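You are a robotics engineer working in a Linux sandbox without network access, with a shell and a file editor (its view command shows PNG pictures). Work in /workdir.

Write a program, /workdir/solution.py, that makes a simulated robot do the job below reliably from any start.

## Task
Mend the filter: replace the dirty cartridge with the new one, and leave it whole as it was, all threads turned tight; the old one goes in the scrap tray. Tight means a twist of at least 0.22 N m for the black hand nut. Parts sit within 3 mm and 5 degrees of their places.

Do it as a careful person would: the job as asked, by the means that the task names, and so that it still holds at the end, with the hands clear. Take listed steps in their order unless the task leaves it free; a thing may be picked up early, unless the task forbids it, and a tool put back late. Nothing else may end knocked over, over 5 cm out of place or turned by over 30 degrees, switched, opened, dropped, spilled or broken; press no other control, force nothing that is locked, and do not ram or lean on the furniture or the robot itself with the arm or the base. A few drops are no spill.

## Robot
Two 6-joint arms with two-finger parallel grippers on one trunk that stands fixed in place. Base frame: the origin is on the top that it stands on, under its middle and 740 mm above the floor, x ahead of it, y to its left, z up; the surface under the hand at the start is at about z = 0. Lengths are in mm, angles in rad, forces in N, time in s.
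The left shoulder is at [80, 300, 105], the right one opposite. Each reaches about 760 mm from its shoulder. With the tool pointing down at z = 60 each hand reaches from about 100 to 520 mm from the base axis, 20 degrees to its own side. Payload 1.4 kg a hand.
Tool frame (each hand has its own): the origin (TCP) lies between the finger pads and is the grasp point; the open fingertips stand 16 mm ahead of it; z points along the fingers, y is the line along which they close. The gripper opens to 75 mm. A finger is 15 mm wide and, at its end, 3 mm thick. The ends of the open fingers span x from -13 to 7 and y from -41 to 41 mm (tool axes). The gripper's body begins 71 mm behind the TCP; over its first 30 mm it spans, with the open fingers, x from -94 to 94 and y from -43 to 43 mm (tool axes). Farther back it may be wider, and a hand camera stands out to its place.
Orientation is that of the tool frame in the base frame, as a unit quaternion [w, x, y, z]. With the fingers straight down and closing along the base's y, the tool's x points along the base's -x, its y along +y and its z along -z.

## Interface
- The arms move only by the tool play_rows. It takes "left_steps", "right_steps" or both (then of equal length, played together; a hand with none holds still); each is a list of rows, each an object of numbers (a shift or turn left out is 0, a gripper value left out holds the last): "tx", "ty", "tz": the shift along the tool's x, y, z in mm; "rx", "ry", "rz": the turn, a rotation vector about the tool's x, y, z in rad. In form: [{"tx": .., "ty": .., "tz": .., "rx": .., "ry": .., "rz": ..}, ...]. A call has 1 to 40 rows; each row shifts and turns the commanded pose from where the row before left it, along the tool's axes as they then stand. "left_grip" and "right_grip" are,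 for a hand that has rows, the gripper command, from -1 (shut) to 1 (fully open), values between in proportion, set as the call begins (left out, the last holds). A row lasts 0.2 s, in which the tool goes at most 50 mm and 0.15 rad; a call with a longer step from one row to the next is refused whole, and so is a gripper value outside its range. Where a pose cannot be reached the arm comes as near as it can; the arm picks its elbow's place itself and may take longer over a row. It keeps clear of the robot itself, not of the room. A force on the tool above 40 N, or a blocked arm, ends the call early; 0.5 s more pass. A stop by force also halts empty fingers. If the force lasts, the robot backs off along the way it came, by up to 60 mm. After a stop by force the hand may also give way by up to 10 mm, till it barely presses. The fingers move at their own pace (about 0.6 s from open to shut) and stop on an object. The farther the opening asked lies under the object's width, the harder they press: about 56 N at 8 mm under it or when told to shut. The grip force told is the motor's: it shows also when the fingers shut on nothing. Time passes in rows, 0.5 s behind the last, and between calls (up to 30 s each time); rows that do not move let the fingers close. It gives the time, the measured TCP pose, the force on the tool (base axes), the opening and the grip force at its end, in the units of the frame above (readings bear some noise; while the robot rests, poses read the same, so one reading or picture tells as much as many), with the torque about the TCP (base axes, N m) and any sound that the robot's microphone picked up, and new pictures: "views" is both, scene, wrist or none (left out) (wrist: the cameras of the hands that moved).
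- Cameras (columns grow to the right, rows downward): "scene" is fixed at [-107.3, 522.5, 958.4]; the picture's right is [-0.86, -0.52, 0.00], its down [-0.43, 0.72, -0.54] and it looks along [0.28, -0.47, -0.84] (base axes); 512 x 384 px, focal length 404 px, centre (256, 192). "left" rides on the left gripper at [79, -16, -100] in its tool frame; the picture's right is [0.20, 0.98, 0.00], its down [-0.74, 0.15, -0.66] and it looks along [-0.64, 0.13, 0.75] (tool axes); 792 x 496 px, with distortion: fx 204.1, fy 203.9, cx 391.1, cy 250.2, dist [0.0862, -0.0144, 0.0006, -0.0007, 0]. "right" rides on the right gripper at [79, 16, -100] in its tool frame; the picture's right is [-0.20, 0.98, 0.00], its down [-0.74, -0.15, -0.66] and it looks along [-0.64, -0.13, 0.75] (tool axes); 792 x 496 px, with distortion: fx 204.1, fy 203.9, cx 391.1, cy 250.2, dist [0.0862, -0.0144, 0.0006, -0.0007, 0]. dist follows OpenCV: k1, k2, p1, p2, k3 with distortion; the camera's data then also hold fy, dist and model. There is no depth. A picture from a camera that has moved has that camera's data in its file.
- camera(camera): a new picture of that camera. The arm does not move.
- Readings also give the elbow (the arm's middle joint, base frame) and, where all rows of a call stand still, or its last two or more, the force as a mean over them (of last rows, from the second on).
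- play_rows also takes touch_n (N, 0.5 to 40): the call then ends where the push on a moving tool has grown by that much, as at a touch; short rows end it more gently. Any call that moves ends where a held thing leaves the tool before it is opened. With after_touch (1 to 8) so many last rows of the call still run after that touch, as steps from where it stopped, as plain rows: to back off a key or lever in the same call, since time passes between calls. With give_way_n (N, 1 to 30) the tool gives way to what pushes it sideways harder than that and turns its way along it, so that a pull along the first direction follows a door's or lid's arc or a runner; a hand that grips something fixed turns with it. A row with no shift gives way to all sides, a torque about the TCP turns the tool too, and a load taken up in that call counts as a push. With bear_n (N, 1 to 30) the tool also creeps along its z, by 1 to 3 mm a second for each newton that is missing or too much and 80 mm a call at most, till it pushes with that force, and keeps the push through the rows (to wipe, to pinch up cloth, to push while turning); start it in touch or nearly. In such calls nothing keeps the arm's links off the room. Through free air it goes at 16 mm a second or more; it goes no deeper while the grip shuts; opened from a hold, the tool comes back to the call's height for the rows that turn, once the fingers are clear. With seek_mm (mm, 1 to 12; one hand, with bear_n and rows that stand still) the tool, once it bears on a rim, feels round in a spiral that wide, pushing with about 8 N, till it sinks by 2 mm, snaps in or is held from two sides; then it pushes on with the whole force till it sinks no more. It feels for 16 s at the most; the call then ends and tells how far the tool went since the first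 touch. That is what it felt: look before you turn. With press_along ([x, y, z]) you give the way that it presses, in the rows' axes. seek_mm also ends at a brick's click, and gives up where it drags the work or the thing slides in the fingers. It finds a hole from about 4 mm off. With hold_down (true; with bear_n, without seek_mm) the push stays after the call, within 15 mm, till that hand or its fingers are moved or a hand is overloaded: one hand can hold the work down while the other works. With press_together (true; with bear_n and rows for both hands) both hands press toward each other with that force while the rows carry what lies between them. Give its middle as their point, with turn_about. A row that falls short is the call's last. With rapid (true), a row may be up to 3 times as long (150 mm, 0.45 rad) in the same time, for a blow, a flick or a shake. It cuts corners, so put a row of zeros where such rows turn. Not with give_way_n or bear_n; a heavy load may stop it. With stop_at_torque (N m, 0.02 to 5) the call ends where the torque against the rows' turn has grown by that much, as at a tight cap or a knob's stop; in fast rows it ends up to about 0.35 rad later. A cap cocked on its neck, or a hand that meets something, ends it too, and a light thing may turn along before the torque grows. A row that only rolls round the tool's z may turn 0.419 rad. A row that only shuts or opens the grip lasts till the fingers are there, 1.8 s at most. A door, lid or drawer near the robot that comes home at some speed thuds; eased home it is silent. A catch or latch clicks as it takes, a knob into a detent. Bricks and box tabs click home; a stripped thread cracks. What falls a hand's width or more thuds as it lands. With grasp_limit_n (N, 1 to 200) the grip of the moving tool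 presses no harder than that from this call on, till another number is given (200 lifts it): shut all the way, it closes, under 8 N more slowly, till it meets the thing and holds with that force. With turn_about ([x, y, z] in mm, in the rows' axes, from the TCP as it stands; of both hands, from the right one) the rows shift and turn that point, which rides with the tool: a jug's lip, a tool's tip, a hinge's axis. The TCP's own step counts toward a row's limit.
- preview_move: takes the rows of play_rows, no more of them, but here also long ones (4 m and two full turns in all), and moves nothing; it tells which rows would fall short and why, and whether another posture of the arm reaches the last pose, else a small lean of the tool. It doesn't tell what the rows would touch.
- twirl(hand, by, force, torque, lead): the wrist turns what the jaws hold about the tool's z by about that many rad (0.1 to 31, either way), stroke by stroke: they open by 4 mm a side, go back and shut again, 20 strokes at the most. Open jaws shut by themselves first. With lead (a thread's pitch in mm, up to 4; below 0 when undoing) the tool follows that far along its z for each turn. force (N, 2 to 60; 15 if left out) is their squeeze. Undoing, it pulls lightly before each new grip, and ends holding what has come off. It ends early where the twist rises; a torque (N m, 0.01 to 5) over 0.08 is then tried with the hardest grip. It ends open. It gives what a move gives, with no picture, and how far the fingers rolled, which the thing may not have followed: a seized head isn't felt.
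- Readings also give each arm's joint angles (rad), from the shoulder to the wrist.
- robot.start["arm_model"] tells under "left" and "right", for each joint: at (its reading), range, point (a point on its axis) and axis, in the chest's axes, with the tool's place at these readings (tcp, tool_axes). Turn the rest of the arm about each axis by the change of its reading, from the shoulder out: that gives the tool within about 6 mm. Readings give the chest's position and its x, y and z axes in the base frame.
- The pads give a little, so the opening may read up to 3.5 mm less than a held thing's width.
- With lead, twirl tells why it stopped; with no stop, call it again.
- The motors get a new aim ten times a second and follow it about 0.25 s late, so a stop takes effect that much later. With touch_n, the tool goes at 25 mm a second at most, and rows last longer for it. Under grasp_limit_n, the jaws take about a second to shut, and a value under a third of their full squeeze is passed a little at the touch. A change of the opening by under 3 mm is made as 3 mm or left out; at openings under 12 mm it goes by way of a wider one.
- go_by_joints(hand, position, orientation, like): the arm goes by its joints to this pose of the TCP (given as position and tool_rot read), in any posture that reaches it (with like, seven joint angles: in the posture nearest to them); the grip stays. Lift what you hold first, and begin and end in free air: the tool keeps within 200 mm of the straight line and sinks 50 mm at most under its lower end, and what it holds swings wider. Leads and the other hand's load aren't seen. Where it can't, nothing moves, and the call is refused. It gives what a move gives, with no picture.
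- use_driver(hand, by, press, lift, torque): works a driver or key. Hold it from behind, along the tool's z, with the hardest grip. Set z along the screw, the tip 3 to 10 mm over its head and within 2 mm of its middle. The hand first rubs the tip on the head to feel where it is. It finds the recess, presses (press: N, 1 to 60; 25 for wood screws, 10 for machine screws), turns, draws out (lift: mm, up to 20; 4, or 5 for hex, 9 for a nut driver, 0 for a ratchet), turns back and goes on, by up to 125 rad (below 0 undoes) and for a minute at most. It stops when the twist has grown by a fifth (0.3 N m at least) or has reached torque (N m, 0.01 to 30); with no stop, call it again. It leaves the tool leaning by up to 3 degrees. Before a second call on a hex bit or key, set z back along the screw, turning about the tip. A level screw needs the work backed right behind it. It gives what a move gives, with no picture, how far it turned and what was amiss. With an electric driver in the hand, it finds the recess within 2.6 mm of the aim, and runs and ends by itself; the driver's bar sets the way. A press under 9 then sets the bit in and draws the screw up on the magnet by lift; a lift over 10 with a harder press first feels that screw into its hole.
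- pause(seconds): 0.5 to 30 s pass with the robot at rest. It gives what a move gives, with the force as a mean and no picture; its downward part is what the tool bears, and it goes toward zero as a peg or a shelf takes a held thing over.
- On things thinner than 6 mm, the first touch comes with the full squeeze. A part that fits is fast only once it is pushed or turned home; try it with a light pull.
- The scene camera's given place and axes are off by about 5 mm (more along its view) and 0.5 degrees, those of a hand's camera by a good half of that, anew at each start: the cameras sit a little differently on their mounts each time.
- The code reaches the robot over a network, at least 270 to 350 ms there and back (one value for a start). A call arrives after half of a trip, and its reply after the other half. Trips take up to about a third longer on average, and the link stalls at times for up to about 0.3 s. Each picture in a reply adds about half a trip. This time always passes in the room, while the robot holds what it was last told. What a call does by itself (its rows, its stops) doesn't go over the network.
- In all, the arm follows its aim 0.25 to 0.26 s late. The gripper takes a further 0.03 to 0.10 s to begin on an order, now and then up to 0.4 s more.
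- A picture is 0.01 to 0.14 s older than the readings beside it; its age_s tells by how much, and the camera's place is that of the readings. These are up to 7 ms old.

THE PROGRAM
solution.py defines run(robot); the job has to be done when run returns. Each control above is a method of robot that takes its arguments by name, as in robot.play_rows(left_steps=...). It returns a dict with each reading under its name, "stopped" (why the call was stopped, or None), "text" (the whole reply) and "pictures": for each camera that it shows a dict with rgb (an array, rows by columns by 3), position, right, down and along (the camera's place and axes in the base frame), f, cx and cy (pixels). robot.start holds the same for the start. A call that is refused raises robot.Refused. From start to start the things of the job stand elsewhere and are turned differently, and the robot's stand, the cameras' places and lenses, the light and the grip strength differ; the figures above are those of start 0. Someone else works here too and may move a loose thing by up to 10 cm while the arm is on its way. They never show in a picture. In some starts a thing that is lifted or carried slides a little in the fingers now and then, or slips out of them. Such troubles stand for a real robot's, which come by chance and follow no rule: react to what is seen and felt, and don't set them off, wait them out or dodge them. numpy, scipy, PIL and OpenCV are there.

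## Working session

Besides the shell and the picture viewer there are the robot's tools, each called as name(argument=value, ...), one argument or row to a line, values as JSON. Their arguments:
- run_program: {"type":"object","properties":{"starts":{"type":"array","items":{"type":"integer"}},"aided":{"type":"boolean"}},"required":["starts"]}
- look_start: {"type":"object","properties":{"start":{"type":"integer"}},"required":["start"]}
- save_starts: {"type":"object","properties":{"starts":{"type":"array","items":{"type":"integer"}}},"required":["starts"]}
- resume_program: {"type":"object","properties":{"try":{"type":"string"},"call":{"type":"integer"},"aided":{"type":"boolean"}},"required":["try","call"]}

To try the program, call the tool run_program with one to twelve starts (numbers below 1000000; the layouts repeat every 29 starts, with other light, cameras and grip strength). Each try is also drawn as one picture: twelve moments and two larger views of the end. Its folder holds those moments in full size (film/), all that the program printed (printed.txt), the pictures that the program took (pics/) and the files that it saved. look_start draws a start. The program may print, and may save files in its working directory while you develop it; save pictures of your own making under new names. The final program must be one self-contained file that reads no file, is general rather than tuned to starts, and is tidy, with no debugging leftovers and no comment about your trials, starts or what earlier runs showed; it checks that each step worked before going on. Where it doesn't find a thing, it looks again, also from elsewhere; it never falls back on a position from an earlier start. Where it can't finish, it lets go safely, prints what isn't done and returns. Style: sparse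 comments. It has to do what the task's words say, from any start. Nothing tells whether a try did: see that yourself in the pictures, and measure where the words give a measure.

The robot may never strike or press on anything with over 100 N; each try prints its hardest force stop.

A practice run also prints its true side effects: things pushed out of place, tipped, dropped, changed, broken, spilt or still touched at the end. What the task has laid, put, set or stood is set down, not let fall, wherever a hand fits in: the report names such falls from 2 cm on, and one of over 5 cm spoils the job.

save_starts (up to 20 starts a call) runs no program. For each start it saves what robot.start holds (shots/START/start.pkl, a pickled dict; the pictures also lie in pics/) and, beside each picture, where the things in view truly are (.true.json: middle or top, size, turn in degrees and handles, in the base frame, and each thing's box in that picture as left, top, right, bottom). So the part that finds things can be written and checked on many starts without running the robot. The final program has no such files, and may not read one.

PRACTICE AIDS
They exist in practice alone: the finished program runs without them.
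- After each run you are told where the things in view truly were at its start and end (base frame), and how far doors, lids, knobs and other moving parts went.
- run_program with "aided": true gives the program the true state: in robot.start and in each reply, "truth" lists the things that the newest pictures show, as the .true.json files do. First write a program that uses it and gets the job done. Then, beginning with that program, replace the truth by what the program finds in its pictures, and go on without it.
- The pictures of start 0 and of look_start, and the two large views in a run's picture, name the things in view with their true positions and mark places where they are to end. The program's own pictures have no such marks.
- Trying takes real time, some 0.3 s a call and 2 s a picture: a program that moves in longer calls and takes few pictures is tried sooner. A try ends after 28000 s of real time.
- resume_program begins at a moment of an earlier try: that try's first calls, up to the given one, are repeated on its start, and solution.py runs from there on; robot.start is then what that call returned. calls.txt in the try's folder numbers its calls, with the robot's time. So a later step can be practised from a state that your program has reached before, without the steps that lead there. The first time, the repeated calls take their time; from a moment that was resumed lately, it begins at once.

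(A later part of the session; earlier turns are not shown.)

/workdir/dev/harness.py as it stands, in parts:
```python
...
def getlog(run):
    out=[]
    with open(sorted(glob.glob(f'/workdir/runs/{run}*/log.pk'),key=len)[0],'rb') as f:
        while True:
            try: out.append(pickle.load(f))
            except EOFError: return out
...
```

```bash
cd /workdir; grep -n "DROP TEST\|####\|Setback\|^take\|^spot\|^search" runs/018_start10/printed.txt | cut -c1-200 | head -120; ls runs/018_start4/film | head -20
```

```text
20:search new cartridge [(0.3, [439.0, 186.0], 0, 0)]
23:search new cartridge [(0.16, [383.0, 582.0], 0, 0)]
42:search new cartridge [(0.79, [197.0, -159.0], 0, 0)]
46:==== DROP TEST new 0 call 31
47:take new cartridge pitch 0 True right [ 196. -160.    0.] tilt 20.0 turn 0.0 merit 42 spout 71
63:spot [ 300. -199.    0.] 325 45 lean 20 turn -0.0
69:#### DROPPED new cartridge {'name': 'cartridge', 'centre': [300.0, -368.0, 45.0], 'size': [57.0, 57.0, 90.0], 'yaw': -56.0, 'tilt': 0, 'foot_top_z': [0.0, 90.0]}
70:Setback with the new cartridge: dropped on purpose
74:search new cartridge [(0.85, [307.0, -371.0], 0, 0), (0.49, [313.0, -374.0], 154, 1)]
76:take new cartridge pitch 0 True right [ 307. -371.   -1.] tilt 20.0 turn 0.0 merit 42 spout 71
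78:search new cartridge [(0.86, [307.0, -369.0], 0, 0), (0.4, [324.0, -399.0], 45, 1)]
81:search new cartridge [(0.87, [303.0, -371.0], 0, 0), (0.47, [364.0, -390.0], 83, 1)]
85:search new cartridge [(0.8, [302.0, -371.0], 0, 0), (0.41, [423.0, -423.0], 35, 1)]
93:spot [ 300. -199.    0.] 325 45 lean 20 turn -0.0
106:#### RESULT {'name': 'cartridge', 'centre': [302.0, -196.0, 45.0], 'size': [57.0, 57.0, 90.0], 'yaw': -17.0, 'tilt': 0, 'foot_top_z': [0.0, 90.0]}
107:==== DROP TEST new 1 call 77
108:take new cartridge pitch 0 True right [ 303. -197.   -0.] tilt 20.0 turn 0.0 merit 42 spout 71
123:spot [ 300. -199.    0.] 325 45 lean 20 turn -0.0
129:#### DROPPED new cartridge {'name': 'cartridge', 'centre': [308.0, -338.0, 45.0], 'size': [57.0, 57.0, 90.0], 'yaw': -50.0, 'tilt': 0, 'foot_top_z': [0.0, 90.0]}
130:Setback with the new cartridge: dropped on purpose
134:search new cartridge [(0.85, [314.0, -340.0], 0, 0), (0.5, [330.0, -327.0], 132, 1)]
136:take new cartridge pitch 0 True right [ 314. -340.   -1.] tilt 20.0 turn -0.0 merit 42 spout 71
138:search new cartridge [(0.85, [312.0, -339.0], 0, 0), (0.41, [345.0, -332.0], 92, 1)]
141:search new cartridge [(0.87, [310.0, -340.0], 0, 0), (0.42, [376.0, -353.0], 86, 1)]
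145:search new cartridge [(0.8, [309.0, -341.0], 0, 0), (0.48, [427.0, -389.0], 58, 1)]
153:spot [ 300. -199.    0.] 325 45 lean 20 turn -0.0
166:#### RESULT {'name': 'cartridge', 'centre': [299.0, -197.0, 45.0], 'size': [57.0, 57.0, 90.0], 'yaw': -18.0, 'tilt': 0, 'foot_top_z': [0.0, 90.0]}
167:==== DROP TEST nut 0 call 122
168:take nut pitch 0 True right [220. -28. 144.] tilt 18.0 turn -0.0 merit 43 spout 71
270:spot [ 308. -377.    0.] 319 45 lean 18 turn -0.0
279:#### DROPPED nut {'name': 'black hand nut', 'centre': [303.0, -368.0, 9.0], 'size': [36.0, 36.0, 17.0], 'yaw': 160.0, 'tilt': 0, 'foot_top_z': [0.0, 17.0]}
280:Setback with the nut: dropped on purpose
284:search nut [(0.74, [309.0, -371.0], 0, 0), (0.58, [307.0, -362.0], -95, 1), (0.73, [310.0, -371.0], 0, 2)]
286:take nut pitch 0 True right [ 310. -370.    0.] tilt 18.0 turn 0.0 merit 43 spout 71
288:search nut [(0.74, [309.0, -370.0], 0, 0), (0.59, [302.0, -375.0], 56, 1), (0.73, [309.0, -370.0], 0, 2)]
291:search nut [(0.81, [306.0, -371.0], 0, 0), (0.61, [297.0, -366.0], -27, 1), (0.75, [308.0, -372.0], 0, 2)]
295:search nut [(0.78, [306.0, -372.0], 0, 0), (0.53, [291.0, -367.0], 15, 1), (0.6, [310.0, -374.0], 0, 2)]
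304:spot [ 308. -377.    0.] 319 45 lean 19 turn -0.0
317:#### RESULT {'name': 'black hand nut', 'centre': [309.0, -375.0, 9.0], 'size': [36.0, 36.0, 17.0], 'yaw': 158.0, 'tilt': 0, 'foot_top_z': [0.0, 17.0]}
318:==== DROP TEST nut 1 call 251
319:take nut pitch 0 True right [ 311. -377.    2.] tilt 18.0 turn -0.0 merit 43 spout 71
334:spot [ 308. -377.    0.] 319 45 lean 20 turn -0.0
340:#### DROPPED nut {'name': 'black hand nut', 'centre': [317.0, -309.0, 9.0], 'size': [36.0, 36.0, 17.0], 'yaw': 172.0, 'tilt': 0, 'foot_top_z': [0.0, 17.0]}
341:Setback with the nut: dropped on purpose
345:search nut [(0.73, [324.0, -311.0], 0, 0), (0.49, [317.0, -317.0], 54, 1), (0.69, [324.0, -311.0], 0, 2)]
347:take nut pitch 0 True right [ 324. -311.    1.] tilt 26.0 turn 0.75 merit 36 spout 71
349:search nut [(0.74, [322.0, -309.0], 0, 0), (0.59, [323.0, -318.0], 116, 1), (0.71, [323.0, -308.0], 0, 2)]
352:search nut [(0.8, [320.0, -310.0], 0, 0), (0.57, [310.0, -316.0], 23, 1), (0.7, [322.0, -308.0], 0, 2)]
356:search nut [(0.77, [321.0, -310.0], 0, 0), (0.53, [303.0, -323.0], 73, 1), (0.57, [324.0, -308.0], 0, 2)]
364:spot [ 308. -377.    0.] 319 45 lean 27 turn -0.0
377:#### RESULT {'name': 'black hand nut', 'centre': [312.0, -376.0, 9.0], 'size': [36.0, 36.0, 17.0], 'yaw': 115.0, 'tilt': 0, 'foot_top_z': [0.0, 17.0]}
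378:==== DROP TEST nut 2 call 296
379:take nut pitch 0 True right [ 314. -378.    2.] tilt 18.0 turn -0.0 merit 43 spout 71
392:spot [ 308. -377.    0.] 319 45 lean 19 turn -0.0
398:#### DROPPED nut {'name': 'black hand nut', 'centre': [311.0, -336.0, 9.0], 'size': [36.0, 36.0, 17.0], 'yaw': 123.0, 'tilt': 0, 'foot_top_z': [0.0, 17.0]}
399:Setback with the nut: dropped on purpose
403:search nut [(0.74, [318.0, -337.0], 0, 0), (0.48, [308.0, -339.0], 18, 1), (0.72, [318.0, -337.0], 0, 2)]
405:take nut pitch 0 True right [ 318. -337.    1.] tilt 18.0 turn 0.0 merit 43 spout 71
407:search nut [(0.74, [316.0, -337.0], 0, 0), (0.54, [307.0, -333.0], -19, 1), (0.73, [317.0, -337.0], 0, 2)]
410:search nut [(0.82, [313.0, -338.0], 0, 0), (0.62, [303.0, -333.0], -37, 1), (0.77, [315.0, -338.0], 0, 2)]
414:search nut [(0.8, [313.0, -338.0], 0, 0), (0.55, [297.0, -334.0], 17, 1), (0.63, [317.0, -339.0], 0, 2)]
421:spot [ 308. -377.    0.] 319 45 lean 19 turn -0.0
434:#### RESULT {'name': 'black hand nut', 'centre': [309.0, -377.0, 9.0], 'size': [36.0, 36.0, 17.0], 'yaw': 114.0, 'tilt': 0, 'foot_top_z': [0.0, 17.0]}
435:==== DROP TEST nut 3 call 338
436:take nut pitch 0 True right [ 311. -378.    1.] tilt 18.0 turn 0.0 merit 43 spout 71
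442:search nut [(0.7, [354.0, -342.0], 0, 0)]
444:take nut pitch 0 True right [ 353. -342.    1.] tilt 18.0 turn 0.0 merit 43 spout 71
459:spot [ 308. -377.    0.] 319 45 lean 20 turn -0.0
465:#### DROPPED nut {'name': 'black hand nut', 'centre': [409.0, -438.0, 9.0], 'size': [36.0, 36.0, 17.0], 'yaw': -21.0, 'tilt': 180, 'foot_top_z': [0.0, 17.0]}
466:Setback with the nut: dropped on purpose
470:search nut [(0.75, [414.0, -440.0], 0, 0), (0.67, [399.0, -437.0], -6, 1), (0.77, [414.0, -440.0], 0, 2)]
472:take nut pitch 2 True right [ 415. -440.   -1.] tilt 45.0 turn 0.0 merit 42 spout 71
474:search nut [(0.32, [413.0, -438.0], 0, 0), (0.0, [0.0, 0.0], 0, 1), (0.27, [415.0, -440.0], 0, 2)]
475:Setback with the nut: it is not seen where it stood
479:search nut [(0.76, [413.0, -440.0], 0, 0), (0.66, [402.0, -431.0], -47, 1), (0.77, [414.0, -440.0], 0, 2)]
481:take nut pitch 2 True right [ 415. -440.   -0.] tilt 45.0 turn -0.0 merit 42 spout 71
483:search nut [(0.33, [412.0, -438.0], 0, 0), (0.0, [0.0, 0.0], 0, 1), (0.33, [415.0, -440.0], 0, 2)]
484:Setback with the nut: it is not seen where it stood
488:search nut [(0.75, [413.0, -441.0], 0, 0), (0.67, [399.0, -436.0], -8, 1), (0.77, [414.0, -441.0], 0, 2)]
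490:take nut pitch 2 True right [ 415. -441.   -1.] tilt 45.0 turn -0.0 merit 42 spout 71
492:search nut [(0.33, [412.0, -438.0], 0, 0), (0.0, [0.0, 0.0], 0, 1), (0.38, [415.0, -441.0], 0, 2)]
493:Setback with the nut: it is not seen where it stood
497:search nut [(0.75, [414.0, -439.0], 0, 0), (0.66, [401.0, -432.0], -41, 1), (0.77, [414.0, -440.0], 0, 2)]
499:take nut pitch 2 True right [ 415. -440.   -0.] tilt 45.0 turn 0.0 merit 42 spout 71
501:search nut [(0.42, [413.0, -438.0], 0, 0), (0.56, [410.0, -441.0], 126, 1), (0.38, [416.0, -439.0], 0, 2)]
503:Setback with the nut: it is not seen where it stood
507:search nut [(0.76, [414.0, -439.0], 0, 0), (0.66, [402.0, -431.0], -42, 1), (0.77, [414.0, -440.0], 0, 2)]
509:take nut pitch 2 True right [ 415. -439.   -0.] tilt 45.0 turn -0.0 merit 42 spout 71
511:search nut [(0.33, [412.0, -437.0], 0, 0), (0.49, [409.0, -441.0], 126, 1), (0.33, [415.0, -439.0], 0, 2)]
513:Setback with the nut: it is not seen where it stood
517:search nut [(0.76, [413.0, -440.0], 0, 0), (0.67, [399.0, -436.0], -8, 1), (0.77, [414.0, -440.0], 0, 2)]
519:take nut pitch 2 True right [ 414. -440.   -0.] tilt 45.0 turn -0.0 merit 42 spout 71
521:search nut [(0.38, [411.0, -437.0], 0, 0), (0.52, [409.0, -440.0], 130, 1), (0.38, [414.0, -439.0], 0, 2)]
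523:Setback with the nut: it is not seen where it stood
527:search nut [(0.75, [413.0, -440.0], 0, 0), (0.67, [399.0, -436.0], -8, 1), (0.77, [414.0, -441.0], 0, 2)]
529:take nut pitch 2 True right [ 414. -440.   -0.] tilt 45.0 turn 0.0 merit 42 spout 71
531:search nut [(0.38, [411.0, -437.0], 0, 0), (0.54, [409.0, -440.0], 130, 1), (0.38, [415.0, -439.0], 0, 2)]
533:Setback with the nut: it is not seen where it stood
537:search nut [(0.75, [413.0, -440.0], 0, 0), (0.68, [399.0, -436.0], -10, 1), (0.77, [414.0, -440.0], 0, 2)]
539:take nut pitch 2 True right [ 415. -440.   -1.] tilt 45.0 turn 0.0 merit 42 spout 71
541:search nut [(0.38, [413.0, -437.0], 0, 0), (0.56, [411.0, -440.0], 128, 1), (0.38, [416.0, -439.0], 0, 2)]
543:Setback with the nut: it is not seen where it stood
547:search nut [(0.75, [414.0, -439.0], 0, 0), (0.68, [401.0, -431.0], -41, 1), (0.77, [414.0, -440.0], 0, 2)]
549:take nut pitch 2 True right [ 415. -439.   -1.] tilt 45.0 turn 0.0 merit 42 spout 71
551:search nut [(0.42, [412.0, -437.0], 0, 0), (0.54, [410.0, -439.0], 130, 1), (0.38, [415.0, -439.0], 0, 2)]
553:Setback with the nut: it is not seen where it stood
557:search nut [(0.76, [414.0, -439.0], 0, 0), (0.67, [402.0, -431.0], -42, 1), (0.77, [415.0, -440.0], 0, 2)]
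559:take nut pitch 2 True right [ 415. -439.   -0.] tilt 45.0 turn 0.0 merit 42 spout 71
561:search nut [(0.42, [413.0, -438.0], 0, 0), (0.55, [410.0, -441.0], 126, 1), (0.38, [416.0, -439.0], 0, 2)]
563:Setback with the nut: it is not seen where it stood
567:search nut [(0.76, [413.0, -440.0], 0, 0), (0.66, [399.0, -436.0], -4, 1), (0.77, [414.0, -441.0], 0, 2)]
569:take nut pitch 2 True right [ 414. -440.   -0.] tilt 45.0 turn -0.0 merit 42 spout 71
571:search nut [(0.38, [412.0, -438.0], 0, 0), (0.52, [409.0, -441.0], 129, 1), (0.33, [415.0, -439.0], 0, 2)]
573:Setback with the nut: it is not seen where it stood
577:search nut [(0.76, [413.0, -440.0], 0, 0), (0.67, [401.0, -432.0], -43, 1), (0.77, [414.0, -440.0], 0, 2)]
579:take nut pitch 2 True right [ 414. -440.   -0.] tilt 45.0 turn 0.0 merit 42 spout 71
581:search nut [(0.38, [412.0, -437.0], 0, 0), (0.54, [410.0, -441.0], 128, 1), (0.38, [415.0, -439.0], 0, 2)]
583:Setback with the nut: it is not seen where it stood
587:search nut [(0.76, [414.0, -440.0], 0, 0), (0.67, [399.0, -436.0], -6, 1), (0.77, [415.0, -440.0], 0, 2)]
589:take nut pitch 2 True right [ 415. -440.   -0.] tilt 45.0 turn -0.0 merit 42 spout 71
00_0s.png
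01_53s.png
02_95s.png
03_156s.png
04_247s.png
05_360s.png
06_557s.png
07_734s.png
08_910s.png
09_1136s.png
10_1343s.png
11_1616s.png
```

View /workdir/runs/018_start4/film.png

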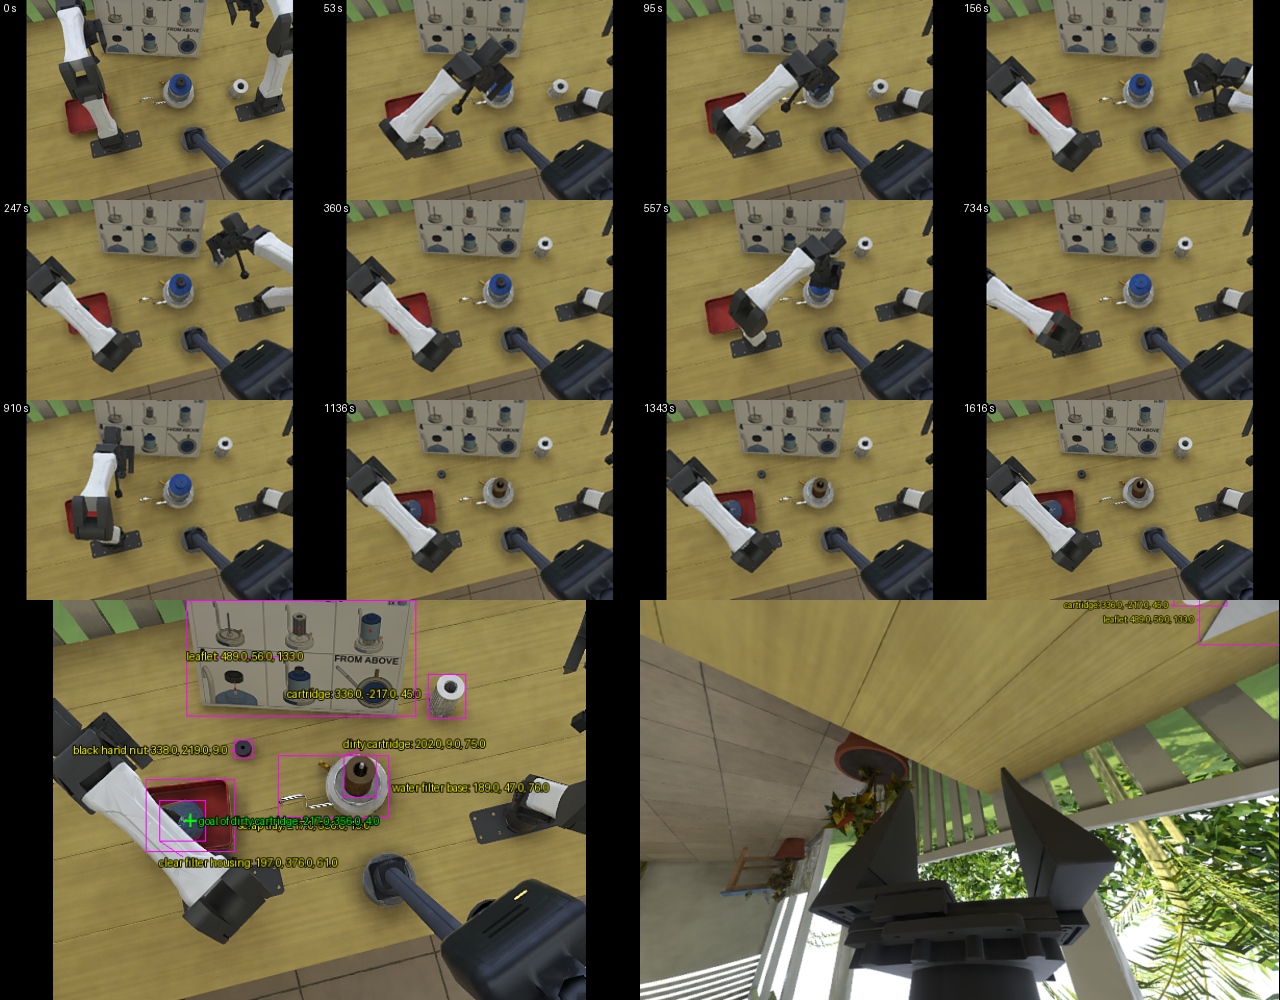

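```bash
cd /workdir; grep -n "DROP TEST\|####\|Setback\|^take\|^spot\|^search" runs/018_start10/printed.txt | cut -c1-200 | awk -F: '$1>600' | head -70; wc -l runs/018_start10/printed.txt
```

```text
601:Setback with the nut: it is not seen where it stood
605:search nut [(0.76, [413.0, -440.0], 0, 0), (0.67, [399.0, -436.0], -6, 1), (0.77, [414.0, -441.0], 0, 2)]
607:take nut pitch 2 True right [ 414. -440.   -0.] tilt 45.0 turn 0.0 merit 42 spout 71
609:search nut [(0.39, [413.0, -439.0], 0, 0), (0.54, [410.0, -441.0], 130, 1), (0.38, [415.0, -440.0], 0, 2)]
611:Setback with the nut: it is not seen where it stood
615:search nut [(0.75, [414.0, -440.0], 0, 0), (0.66, [401.0, -432.0], -45, 1), (0.77, [414.0, -441.0], 0, 2)]
617:#### FAILED there were too many setbacks with the nut
618:==== DROP TEST housing 0 call 454
619:take housing pitch 0 True right [224. -29.  30.] tilt 30.0 turn -0.0 merit 43 spout 71
633:spot [ 308. -377.    0.] 319 45 lean 30 turn -0.0
642:#### DROPPED housing {'name': 'clear filter housing', 'centre': [309.0, -311.0, 57.0], 'size': [84.0, 84.0, 114.0], 'yaw': -137.0, 'tilt': 0, 'foot_top_z': [0.0, 114.0]}
643:Setback with the housing: dropped on purpose
647:search housing [(0.85, [321.0, -314.0], 0, 0), (0.71, [351.0, -309.0], -33, 1)]
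649:take housing pitch 0 True right [ 320. -313.    1.] tilt 30.0 turn 0.0 merit 43 spout 71
651:search housing [(0.87, [316.0, -314.0], 0, 0), (0.75, [339.0, -314.0], -62, 1)]
654:search housing [(0.87, [315.0, -314.0], 0, 0), (0.72, [345.0, -319.0], -52, 1)]
658:search housing [(0.86, [315.0, -313.0], 0, 0), (0.59, [365.0, -328.0], -52, 1)]
667:spot [ 308. -377.    0.] 319 45 lean 30 turn -0.0
680:#### RESULT {'name': 'clear filter housing', 'centre': [303.0, -376.0, 57.0], 'size': [84.0, 84.0, 114.0], 'yaw': -152.0, 'tilt': 0, 'foot_top_z': [0.0, 114.0]}
681:==== DROP TEST housing 1 call 501
682:take housing pitch 0 True right [ 310. -379.    0.] tilt 30.0 turn -0.0 merit 43 spout 71
695:spot [ 308. -377.    0.] 319 45 lean 30 turn -0.0
701:#### DROPPED housing {'name': 'clear filter housing', 'centre': [302.0, -364.0, 57.0], 'size': [84.0, 84.0, 114.0], 'yaw': -150.0, 'tilt': 0, 'foot_top_z': [0.0, 114.0]}
702:Setback with the housing: dropped on purpose
706:search housing [(0.88, [310.0, -367.0], 0, 0), (0.75, [327.0, -364.0], -66, 1)]
708:take housing pitch 0 True right [ 310. -366.   -0.] tilt 30.0 turn -0.0 merit 43 spout 71
710:search housing [(0.87, [310.0, -367.0], 0, 0), (0.74, [329.0, -379.0], 19, 1)]
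713:search housing [(0.87, [309.0, -368.0], 0, 0), (0.72, [338.0, -380.0], -66, 1)]
717:search housing [(0.85, [308.0, -368.0], 0, 0), (0.58, [349.0, -391.0], -58, 1)]
723:spot [ 308. -377.    0.] 319 45 lean 30 turn -0.0
736:#### RESULT {'name': 'clear filter housing', 'centre': [304.0, -375.0, 57.0], 'size': [84.0, 84.0, 114.0], 'yaw': -152.0, 'tilt': 0, 'foot_top_z': [0.0, 114.0]}
737:==== DROP TEST old 0 call 542
738:take dirty cartridge pitch 0 True right [226. -28.  30.] tilt 25.0 turn 0.0 merit 41 spout 71
753:spot [ 201. -519.    0.] 314 45 lean 26 turn 0.0
762:#### DROPPED dirty cartridge {'name': 'dirty cartridge', 'centre': [448.0, -335.0, 29.0], 'size': [57.0, 57.0, 90.0], 'yaw': 162.0, 'tilt': 90, 'foot_top_z': [-12.0, 69.0]}
763:Setback with the dirty cartridge: dropped on purpose
767:search dirty cartridge [(0.58, [306.0, -398.0], 0, 0), (0.63, [452.0, -335.0], 71, 1)]
769:take dirty cartridge pitch 1 True right [ 457. -335.   -3.] tilt 20.0 turn 1.33 merit 35 spout 72
771:search dirty cartridge [(0.16, [300.0, -358.0], 0, 0), (0.64, [450.0, -336.0], 71, 1)]
774:search dirty cartridge [(0.42, [319.0, -385.0], 0, 0), (0.7, [451.0, -335.0], 71, 1)]
779:search dirty cartridge [(0.0, [0.0, 0.0], 0, 0), (0.72, [442.0, -332.0], 73, 1)]
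789:spot [ 201. -519.    0.] 314 45 lean 20 turn 0.0
803:#### RESULT {'name': 'dirty cartridge', 'centre': [193.0, -513.0, 29.0], 'size': [57.0, 57.0, 90.0], 'yaw': 32.0, 'tilt': 90, 'foot_top_z': [-3.0, 60.0]}
804:==== DROP TEST old 1 call 593
805:take dirty cartridge pitch 1 True right [ 202. -520.   -3.] tilt 20.0 turn -0.01 merit 43 spout 72
820:spot [ 201. -519.    0.] 314 45 lean 21 turn 0.0
826:#### DROPPED dirty cartridge {'name': 'dirty cartridge', 'centre': [308.0, -283.0, 29.0], 'size': [57.0, 57.0, 90.0], 'yaw': 93.0, 'tilt': 90, 'foot_top_z': [-4.0, 61.0]}
827:Setback with the dirty cartridge: dropped on purpose
831:search dirty cartridge [(0.2, [333.0, -374.0], 0, 0), (0.66, [312.0, -284.0], 4, 1)]
833:take dirty cartridge pitch 1 True right [ 313. -285.   -2.] tilt 40.0 turn 0.01 merit -91 spout 72
835:search dirty cartridge [(0.0, [0.0, 0.0], 0, 0), (0.7, [313.0, -286.0], 4, 1)]
838:search dirty cartridge [(0.62, [304.0, -195.0], 0, 0), (0.77, [315.0, -284.0], 4, 1)]
842:search dirty cartridge [(0.0, [0.0, 0.0], 0, 0), (0.61, [360.0, -165.0], 131, 1)]
844:take dirty cartridge pitch 1 True right [ 360. -163.    2.] tilt 30.0 turn 1.85 merit -75 spout 72
846:search dirty cartridge [(0.28, [305.0, -185.0], 0, 0), (0.76, [307.0, -282.0], 4, 1)]
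848:take dirty cartridge pitch 1 True right [ 307. -282.    0.] tilt 40.0 turn -0.01 merit -53 spout 72
850:search dirty cartridge [(0.36, [316.0, -321.0], 0, 0), (0.75, [305.0, -281.0], 4, 1)]
853:search dirty cartridge [(0.0, [0.0, 0.0], 0, 0), (0.75, [313.0, -285.0], 4, 1)]
858:search dirty cartridge [(0.0, [0.0, 0.0], 0, 0), (0.75, [314.0, -284.0], 4, 1)]
866:Setback with the dirty cartridge: the fingers closed to 0 mm
870:search dirty cartridge [(0.47, [396.0, -198.0], 0, 0), (0.71, [314.0, -288.0], 4, 1)]
872:take dirty cartridge pitch 1 True right [ 315. -288.   -2.] tilt 40.0 turn 0.02 merit -111 spout 72
874:search dirty cartridge [(0.0, [0.0, 0.0], 0, 0), (0.7, [314.0, -286.0], 4, 1)]
877:search dirty cartridge [(0.0, [0.0, 0.0], 0, 0), (0.76, [315.0, -284.0], 4, 1)]
881:search dirty cartridge [(0.0, [0.0, 0.0], 0, 0), (0.61, [364.0, -160.0], 131, 1)]
883:take dirty cartridge pitch 1 True right [ 360. -163.    2.] tilt 30.0 turn 1.85 merit -75 spout 72
885:search dirty cartridge [(0.3, [304.0, -177.0], 0, 0), (0.34, [251.0, -145.0], 150, 1)]
886:Setback with the dirty cartridge: it is not seen where it stood
890:search dirty cartridge [(0.14, [233.0, -63.0], 0, 0), (0.48, [484.0, -201.0], 45, 1)]
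893:search dirty cartridge [(0.21, [235.0, -64.0], 0, 0), (0.47, [471.0, -215.0], 45, 1)]
1187 runs/018_start10/printed.txt
```

```bash
cd /workdir; sed -n 826,905p runs/018_start10/printed.txt | cut -c1-230; grep -n "Setback\|^take" runs/018_start10/printed.txt | awk -F: '$1>890' | cut -c1-150 | head -30
```

```text
#### DROPPED dirty cartridge {'name': 'dirty cartridge', 'centre': [308.0, -283.0, 29.0], 'size': [57.0, 57.0, 90.0], 'yaw': 93.0, 'tilt': 90, 'foot_top_z': [-4.0, 61.0]}
Setback with the dirty cartridge: dropped on purpose
612 t1404 r 2 {'grip': 1.0} p [ 285.9 -374.1  202.5] h0.01 F [ 0.3 -0.2 -0.2] M [ 0.01 -0.02  0.04] w 75.0 0.1 
613 t1405 r 1  p [ 286.1 -374.3  202.1] h0.01 F [-0.9  0.6 -1. ] M [0.   0.03 0.06] w 75.0 0.0 
614 t1409 r 15  p [ 309.5 -194.8  202.4] h-0.02 F [-1.  -0.2 -1.3] M [-0.01  0.02 -0.02] w 75.0 0.1 
search dirty cartridge [(0.2, [333.0, -374.0], 0, 0), (0.66, [312.0, -284.0], 4, 1)]
615   see dirty cartridge n 72 match 0.97 med 0.19 surprise 2 at [ 313.3 -285.1   -1.8] tilt [0.1 0. ] truth [308.0, -283.0, 29.0] -4.0 90 
take dirty cartridge pitch 1 True right [ 313. -285.   -2.] tilt 40.0 turn 0.01 merit -91 spout 72
616 t1421 r 10 {'grip': 1.0} p [ 290.8 -287.4  198.5] h0.03 F [-0.1  1.6  2.2] M [ 0.    0.07 -0.03] w 75.0 0.0 
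search dirty cartridge [(0.0, [0.0, 0.0], 0, 0), (0.7, [313.0, -286.0], 4, 1)]
617   see dirty cartridge n 65 match 1.00 med 0.14 surprise 0 at [ 313.5 -286.1   -0.6] tilt [0.1 0. ] truth [308.0, -283.0, 29.0] -4.0 90 
618 t1427 r 7  p [ 289.3 -287.2   73.8] h0.01 F [ 0.5 -0.6  2.1] M [-0.04  0.06  0.04] w 75.0 0.0 
search dirty cartridge [(0.62, [304.0, -195.0], 0, 0), (0.77, [315.0, -284.0], 4, 1)]
619   see dirty cartridge n 131 match 0.98 med 0.16 surprise 4 at [ 313.6 -284.5    1.9] tilt [0.4 0. ] truth [308.0, -283.0, 29.0] -4.0 90 
620 t1436 r 8 {'touch_n': 10} p [ 288.2 -285.4   38. ] h0.01 F [ 0.9 -0.1  2.6] M [-0.1   0.04  0.02] w 74.8 0.0 
621 t1437 r 2  p [ 287.6 -286.    35.7] h0.01 F [-1.1  0.8  0. ] M [-0.1  -0.02 -0.02] w 74.8 0.1 
search dirty cartridge [(0.0, [0.0, 0.0], 0, 0), (0.61, [360.0, -165.0], 131, 1)]
622   see dirty cartridge n 31 match 0.91 med 0.08 surprise 2 at [ 360.  -163.3    1.7] tilt [ 0.1 -0.2] truth [308.0, -283.0, 29.0] -4.0 90 
take dirty cartridge pitch 1 True right [ 360. -163.    2.] tilt 30.0 turn 1.85 merit -75 spout 72
623 t1452 r 38 {'grip': 1.0} p [ 396.2 -177.4  132.8] h1.91 F [-0.2  1.  -0.3] M [ 0.17 -0.43 -0.01] w 75.0 0.0 
search dirty cartridge [(0.28, [305.0, -185.0], 0, 0), (0.76, [307.0, -282.0], 4, 1)]
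624   see dirty cartridge n 64 match 1.00 med 0.14 surprise 0 at [ 306.6 -282.4    0.1] tilt [-0. -0.] truth [308.0, -283.0, 29.0] -4.0 90 
take dirty cartridge pitch 1 True right [ 307. -282.    0.] tilt 40.0 turn -0.01 merit -53 spout 72
625 t1458 r 33 {'grip': 1.0} p [ 413.8 -172.   151.3] h1.92 F [-4.8 -0.5 -6.8] M [ 0.29 -0.89 -0.02] w 75.0 0.1 
search dirty cartridge [(0.36, [316.0, -321.0], 0, 0), (0.75, [305.0, -281.0], 4, 1)]
626   see dirty cartridge n 61 match 1.00 med 0.15 surprise 0 at [ 305.3 -281.6    0.7] tilt [0. 0.] truth [308.0, -283.0, 29.0] -4.0 90 
627 t1467 r 25  p [ 249.6 -287.4  108.4] h0.22 F [ 1.  -1.   1.7] M [0.02 0.03 0.09] w 75.0 0.2 
search dirty cartridge [(0.0, [0.0, 0.0], 0, 0), (0.75, [313.0, -285.0], 4, 1)]
628   see dirty cartridge n 100 match 0.99 med 0.15 surprise 1 at [ 314.7 -284.5   -0.6] tilt [0.3 0. ] truth [308.0, -283.0, 29.0] -4.0 90 
629 t1474 r 17 {'touch_n': 10} p [ 249.6 -287.5  108.3] h0.22 F [ 0.9 -0.1  1.2] M [0.   0.03 0.03] w 75.0 0.0 
630 t1475 r 11  p [ 249.6 -287.5  108.3] h0.22 F [ 0.9 -0.7  1.3] M [0.02 0.07 0.04] w 75.0 0.1 
631 t1476 r 3  p [ 249.6 -287.5  108.2] h0.22 F [ 1.7 -1.3  1.3] M [-0.01  0.04  0.04] w 75.0 0.0 
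search dirty cartridge [(0.0, [0.0, 0.0], 0, 0), (0.75, [314.0, -284.0], 4, 1)]
632   see dirty cartridge n 100 match 0.99 med 0.17 surprise 1 at [ 314.7 -284.6   -0.5] tilt [0.2 0. ] truth [308.0, -283.0, 29.0] -4.0 90 
633 t1482 r 11  p [ 249.6 -287.6  108.1] h0.22 F [ 1.  -0.2  1.1] M [-0.03  0.05  0.03] w 75.0 0.1 
634 t1483 r 3  p [ 249.6 -287.6  108.1] h0.22 F [ 0.  -0.3  0.1] M [0.   0.04 0.02] w 75.0 0.1 
635 t1484 r 3  p [ 249.6 -287.5  108.1] h0.22 F [ 0.  -0.1  0.6] M [-0.01  0.04  0.04] w 75.0 0.1 
636 t1485 r 3  p [ 249.6 -287.5  108.1] h0.22 F [0.  0.1 0.5] M [-0.01  0.03  0.01] w 75.0 0.1 
637 t1489 r 2 {'grasp_limit_n': 25, 'grip': -1.0} p [ 252.  -288.   108.9] h0.22 F [ 0.6 -0.1  0. ] M [ 0.02  0.01 -0.02] w 0.0 29.2 
638 t1490 r 2 {'grip': -1.0} p [ 252.  -288.   108.9] h0.22 F [-0.9  0.5 -0.7] M [-0.02 -0.04  0.03] w 0.0 29.4 
Setback with the dirty cartridge: the fingers closed to 0 mm
639 t1492 r 2 {'grip': 1.0} p [ 252. -288.  109.] h0.22 F [ 0.1 -0.4 -0.1] M [ 0.    0.03 -0.08] w 74.8 0.0 
640 t1495 r 12  p [ 251.2 -288.8  201.9] h0.22 F [ 0.4 -0.9 -2.7] M [ 0.03 -0.05  0.05] w 74.8 0.1 
641 t1498 r 10  p [ 221.1 -231.3  199.4] h0.00 F [ 0.6 -1.2 -1.4] M [ 0.02 -0.01  0.  ] w 74.8 0.0 
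search dirty cartridge [(0.47, [396.0, -198.0], 0, 0), (0.71, [314.0, -288.0], 4, 1)]
642   see dirty cartridge n 78 match 1.00 med 0.24 surprise 3 at [ 315.  -288.2   -2.2] tilt [0.1 0. ] truth [308.0, -283.0, 29.0] -4.0 90 
take dirty cartridge pitch 1 True right [ 315. -288.   -2.] tilt 40.0 turn 0.02 merit -111 spout 72
643 t1508 r 10 {'grip': 1.0} p [ 286.1 -289.5  198. ] h0.02 F [0.  1.3 0.6] M [0.   0.01 0.01] w 74.8 0.0 
search dirty cartridge [(0.0, [0.0, 0.0], 0, 0), (0.7, [314.0, -286.0], 4, 1)]
644   see dirty cartridge n 67 match 0.99 med 0.17 surprise 0 at [ 313.5 -286.9   -0.7] tilt [0.1 0. ] truth [308.0, -283.0, 29.0] -4.0 90 
645 t1514 r 7  p [ 287.2 -290.5   74.8] h0.02 F [-0.6 -1.4  1.8] M [-0.01  0.07  0.02] w 74.8 0.1 
search dirty cartridge [(0.0, [0.0, 0.0], 0, 0), (0.76, [315.0, -284.0], 4, 1)]
646   see dirty cartridge n 125 match 0.98 med 0.12 surprise 4 at [ 313.4 -284.3    1.8] tilt [0.3 0. ] truth [308.0, -283.0, 29.0] -4.0 90 
647 t1523 r 8 {'touch_n': 10} p [ 289.4 -284.6   37.7] h0.01 F [-0.7 -1.1  2.1] M [-0.05  0.03  0.02] w 74.8 0.0 
648 t1524 r 2  p [ 288.4 -286.5   35.4] h0.01 F [-1.6  1.3  1.6] M [-0.04  0.06  0.04] w 74.8 0.1 
search dirty cartridge [(0.0, [0.0, 0.0], 0, 0), (0.61, [364.0, -160.0], 131, 1)]
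649   see dirty cartridge n 32 match 0.91 med 0.06 surprise 3 at [ 360.1 -163.4    1.7] tilt [ 0.2 -0.2] truth [308.0, -283.0, 29.0] -4.0 90 
take dirty cartridge pitch 1 True right [ 360. -163.    2.] tilt 30.0 turn 1.85 merit -75 spout 72
650 t1539 r 38 {'grip': 1.0} p [ 394.3 -174.9  134.5] h1.91 F [ 1.9 -0.7 -0.5] M [ 0.17 -0.4  -0.02] w 74.8 0.0 
search dirty cartridge [(0.3, [304.0, -177.0], 0, 0), (0.34, [251.0, -145.0], 150, 1)]
Setback with the dirty cartridge: it is not seen where it stood
652 t1546 r 2 {'grip': 1.0} p [ 394.2 -174.9  134.3] h1.91 F [ 1.  -0.2 -1. ] M [ 0.17 -0.42  0.  ] w 74.8 0.1 
653 t1547 r 4  p [ 413.7 -168.8  154.4] h1.92 F [-4.6  1.5 -5.2] M [ 0.3  -0.9   0.02] w 74.8 0.0 
654 t1548 r 24  p [ 412.2 -169.1  154.6] h1.92 F [ 2.7  1.2 -2. ] M [ 0.27 -0.82 -0.02] w 74.8 0.0 
search dirty cartridge [(0.14, [233.0, -63.0], 0, 0), (0.48, [484.0, -201.0], 45, 1)]
655   see dirty cartridge n 41 match 0.53 med 0.13 surprise 1 at [ 484.4 -200.9    1. ] tilt [-0. -0.] truth [308.0, -283.0, 29.0] -4.0 90 FAIL
656 t1558 r 31  p [ 412.4 -169.   155.4] h1.92 F [-1.3  0.3 -4.5] M [ 0.28 -0.85  0.04] w 74.8 0.0 
search dirty cartridge [(0.21, [235.0, -64.0], 0, 0), (0.47, [471.0, -215.0], 45, 1)]
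657   see dirty cartridge n 38 match 0.62 med 0.17 surprise 0 at [ 471.3 -214.6    0.2] tilt [0. 0.] truth [308.0, -283.0, 29.0] -4.0 90 
take dirty cartridge pitch 1 True right [ 471. -215.    0.] tilt 20.0 turn 0.57 merit 40 spout 72
658 t1566 r 19 {'grip': 1.0} p [ 413.  -168.1  156.6] h1.92 F [-2.4  0.2 -5.4] M [ 0.31 -0.92  0.  ] w 74.8 0.1 
search dirty cartridge [(0.21, [374.0, -125.0], 0, 0), (0.37, [424.0, -204.0], 94, 1)]
Setback with the dirty cartridge: it is not seen where it stood
660 t1571 r 2 {'grip': 1.0} p [ 413.  -168.   156.8] h1.92 F [-1.1  1.  -4.8] M [ 0.31 -0.87  0.01] w 74.8 0.0 
661 t1572 r 4  p [ 413.4 -167.7  159. ] h1.91 F [-0.7 -0.4 -5.6] M [ 0.3  -0.86  0.  ] w 74.8 0.0 
662 t1574 r 25  p [ 414.4 -166.4  161.4] h1.91 F [-0.9  0.1 -4.6] M [ 0.32 -0.93  0.06] w 74.8 0.0 
search dirty cartridge [(0.08, [248.0, -68.0], 0, 0), (0.35, [424.0, -197.0], 90, 1)]
664 t1583 r 31  p [ 413.3 -167.4  162.4] h1.91 F [ 3.9  2.1 -1.5] M [ 0.28 -0.85 -0.02] w 74.8 0.0 
search dirty cartridge [(0.36, [58.0, -298.0], 0, 0), (0.49, [41.0, -296.0], 0, 1)]
665   see dirty cartridge n 20 match 0.50 med 0.75 surprise 0 at [  44.1 -296.6    0.2] tilt [0. 0.] truth [308.0, -283.0, 29.0] -4.0 90 FAIL
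895:take dirty cartridge pitch 1 True right [ 471. -215.    0.] tilt 20.0 turn 0.57 merit 40 spout 72
898:Setback with the dirty cartridge: it is not seen where it stood
937:take dirty cartridge pitch 1 True left [294. 293.  -1.] tilt 20.0 turn 1.58 merit -60 spout 72
940:Setback with the dirty cartridge: it is not seen where it stood
947:take dirty cartridge pitch 1 True right [161. 299.   2.] tilt 40.0 turn 0.16 merit -18 spout 72
951:Setback with the dirty cartridge: the right arm met something
959:take dirty cartridge pitch 1 True right [162. 300.   0.] tilt 40.0 turn 0.16 merit -21 spout 72
963:Setback with the dirty cartridge: it is not seen where it stood
971:take dirty cartridge pitch 1 True right [162. 299.   1.] tilt 40.0 turn 0.16 merit -18 spout 72
975:Setback with the dirty cartridge: it is not seen where it stood
983:take dirty cartridge pitch 1 True right [162. 300.   1.] tilt 40.0 turn 0.16 merit -21 spout 72
987:Setback with the dirty cartridge: it is not seen where it stood
995:take dirty cartridge pitch 1 True right [161. 299.   2.] tilt 40.0 turn 0.16 merit -21 spout 72
999:Setback with the dirty cartridge: it is not seen where it stood
1007:take dirty cartridge pitch 1 True right [161. 299.   1.] tilt 40.0 turn 0.16 merit -20 spout 72
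1011:Setback with the dirty cartridge: it is not seen where it stood
1019:take dirty cartridge pitch 1 True right [161. 294.   0.] tilt 40.0 turn 0.16 merit -14 spout 72
1024:Setback with the dirty cartridge: it is not seen where it stood
1032:take dirty cartridge pitch 1 True right [161. 299.  -0.] tilt 40.0 turn 0.16 merit -22 spout 72
1037:Setback with the dirty cartridge: it is not seen where it stood
1068:take dirty cartridge pitch 1 True right [ 313. -286.   -1.] tilt 40.0 turn 0.01 merit -96 spout 72
1079:Setback with the dirty cartridge: it is not seen where it stood
1085:take dirty cartridge pitch 1 True right [ 315. -288.   -2.] tilt 40.0 turn 0.02 merit -109 spout 72
1097:take dirty cartridge pitch 1 True left [ 324. -167.    1.] tilt 40.0 turn 0.31 merit -108 spout 72
1102:take dirty cartridge pitch 1 True right [ 318. -282.   -1.] tilt 40.0 turn -0.1 merit -93 spout 72
1113:Setback with the dirty cartridge: it is not seen where it stood
1119:take dirty cartridge pitch 1 True right [ 316. -287.   -2.] tilt 40.0 turn 0.02 merit -109 spout 72
1131:take dirty cartridge pitch 1 True left [ 353. -159.   -2.] tilt 40.0 turn 0.17 merit -99 spout 72
1136:take dirty cartridge pitch 1 True right [ 318. -284.   -1.] tilt 40.0 turn -0.01 merit -93 spout 72
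1147:take dirty cartridge pitch 1 True right [ 372. -140.    1.] tilt 30.0 turn 1.84 merit -11 spout 72
```

View /workdir/runs/018_start10/film.png

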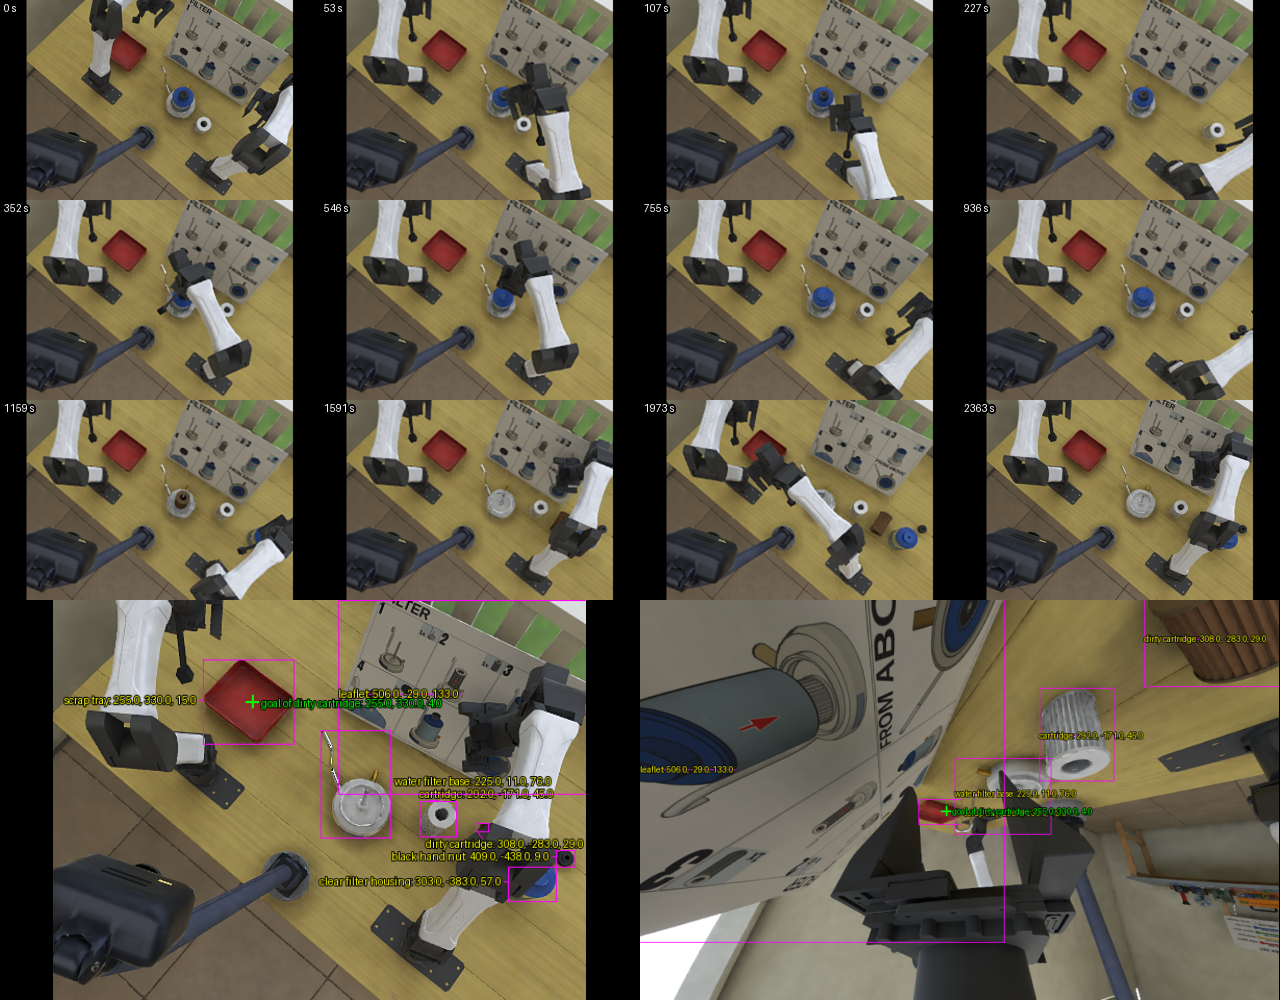

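```bash
cd /workdir/dev; cat harness.py | head -80; python - <<'E'
from harness import *
L=getlog('018_start10')
print(type(L),len(L))
import numpy as np
np.set_printoptions(suppress=True,precision=2,linewidth=200)
for k in (622,623,625,627,629,630,653,654,656):
    e=L[k-1]
    r=e[2]
    print(k,e[0],{a:(len(b) if isinstance(b,list) else b) for a,b in e[1].items()}); print('   ',r['right_joint angles'],r['right_elbow'], [l for l in r['text'].split('\n') if not l.startswith(('left','right','time','chest'))])
E
```

```text
import pickle, cv2, numpy as np, glob, traceback
np.set_printoptions(precision=2,suppress=True,linewidth=170)
def pack(r):
    r=dict(r); r['pictures']={c:{**p,'rgb':cv2.imencode('.png',p['rgb'])[1]} for c,p in (r.get('pictures') or {}).items()}; return r
def unpack(r):
    r=dict(r); r['pictures']={c:{**p,'rgb':cv2.imdecode(p['rgb'],1)} for c,p in r['pictures'].items()}; return r
def getlog(run):
    out=[]
    with open(sorted(glob.glob(f'/workdir/runs/{run}*/log.pk'),key=len)[0],'rb') as f:
        while True:
            try: out.append(pickle.load(f))
            except EOFError: return out
class End(BaseException): pass
class Rec:
    """logs calls; with `old` (a log) the first calls are answered from it"""
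    def __init__(s,robot,old=None,upto=None):
        s.robot=robot; s.old=old[:None if upto is None else upto+1] if old else None; s.n=0
        s.start=unpack(old[0][2]) if old else robot.start
        s.Refused=robot.Refused if robot else type('Refused',(Exception,),{})
        s.f=open('log.pk','wb') if robot else None
        s.last=s.start; s.truths={}; s.put('start',{},s.start)
    def put(s,name,k,r):
        s.last=r
        for t in r.get('truth') or []: s.truths[t['name']]=t
        if s.f: pickle.dump((name,k,pack(r)),s.f); s.f.flush()
    def __getattr__(s,name):
        def call(**k):
            s.n+=1
            if s.old and s.n<len(s.old):
                if s.old[s.n][0]!=name: print('REPLAY MISMATCH',s.n,name,s.old[s.n][0]); raise End
                r=unpack(s.old[s.n][2]); k=s.old[s.n][1]
            elif s.robot is None: raise End
            else: r=getattr(s.robot,name)(**k)
            s.put(name,k,r); return r
        return call
def save(b,name):
    r=b.robot; b.robot=None
    pickle.dump((b,r.n,r.truths),open(f'ck_{name}.pkl','wb')); b.robot=r
    print('CHECKPOINT',name,'after call',r.n)
def restore(robot,run,name):
    b,n,t=pickle.load(open(glob.glob(f'/workdir/runs/{run}*/ck_{name}.pkl')[0],'rb'))
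    b.robot=Rec(robot); b.robot.n=n; b.robot.truths=t
    for k,a in enumerate(b.arms): a.errors=b.state[15*k:15*k+15]
    return b
<class 'list'> 874
622 play_rows {'right_steps': 2}
    [0.148, -0.909, 0.0, 2.758, 0.415, 1.663, 0.094] [-126.0, -328.0, 267.1] []
623 play_rows {'right_steps': 1, 'views': 'wrist'}
    [0.148, -0.909, 0.0, 2.758, 0.415, 1.663, 0.094] [-126.0, -328.0, 267.1] []
625 play_rows {'right_steps': 1, 'views': 'wrist'}
    [0.286, 0.222, 0.0, 1.504, 1.374, 1.131, -1.995] [135.1, -277.8, 363.1] []
627 play_rows {'right_steps': 1, 'views': 'wrist'}
    [0.288, 0.23, 0.0, 1.415, 1.375, 1.131, -1.997] [137.1, -277.1, 362.0] []
629 play_rows {'right_steps': 1, 'views': 'wrist'}
    [0.119, -0.871, 0.0, 2.391, 0.908, 1.557, -0.127] [-121.0, -320.9, 274.8] []
630 play_rows {'right_steps': 17, 'touch_n': 10}
    [0.119, -0.871, 0.0, 2.391, 0.908, 1.557, -0.127] [-121.0, -320.9, 274.8] []
653 play_rows {'right_steps': 2, 'right_grip': 1.0}
    [0.295, 0.215, 0.0, 1.506, 1.375, 1.129, -1.993] [133.1, -278.1, 363.1] []
654 play_rows {'right_steps': 4}
    [0.297, 0.227, 0.0, 1.412, 1.375, 1.129, -1.993] [136.1, -276.9, 361.9] []
656 play_rows {'right_steps': 1, 'views': 'wrist'}
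    [0.297, 0.222, 0.0, 1.415, 1.377, 1.129, -1.993] [135.1, -276.9, 362.8] []
```

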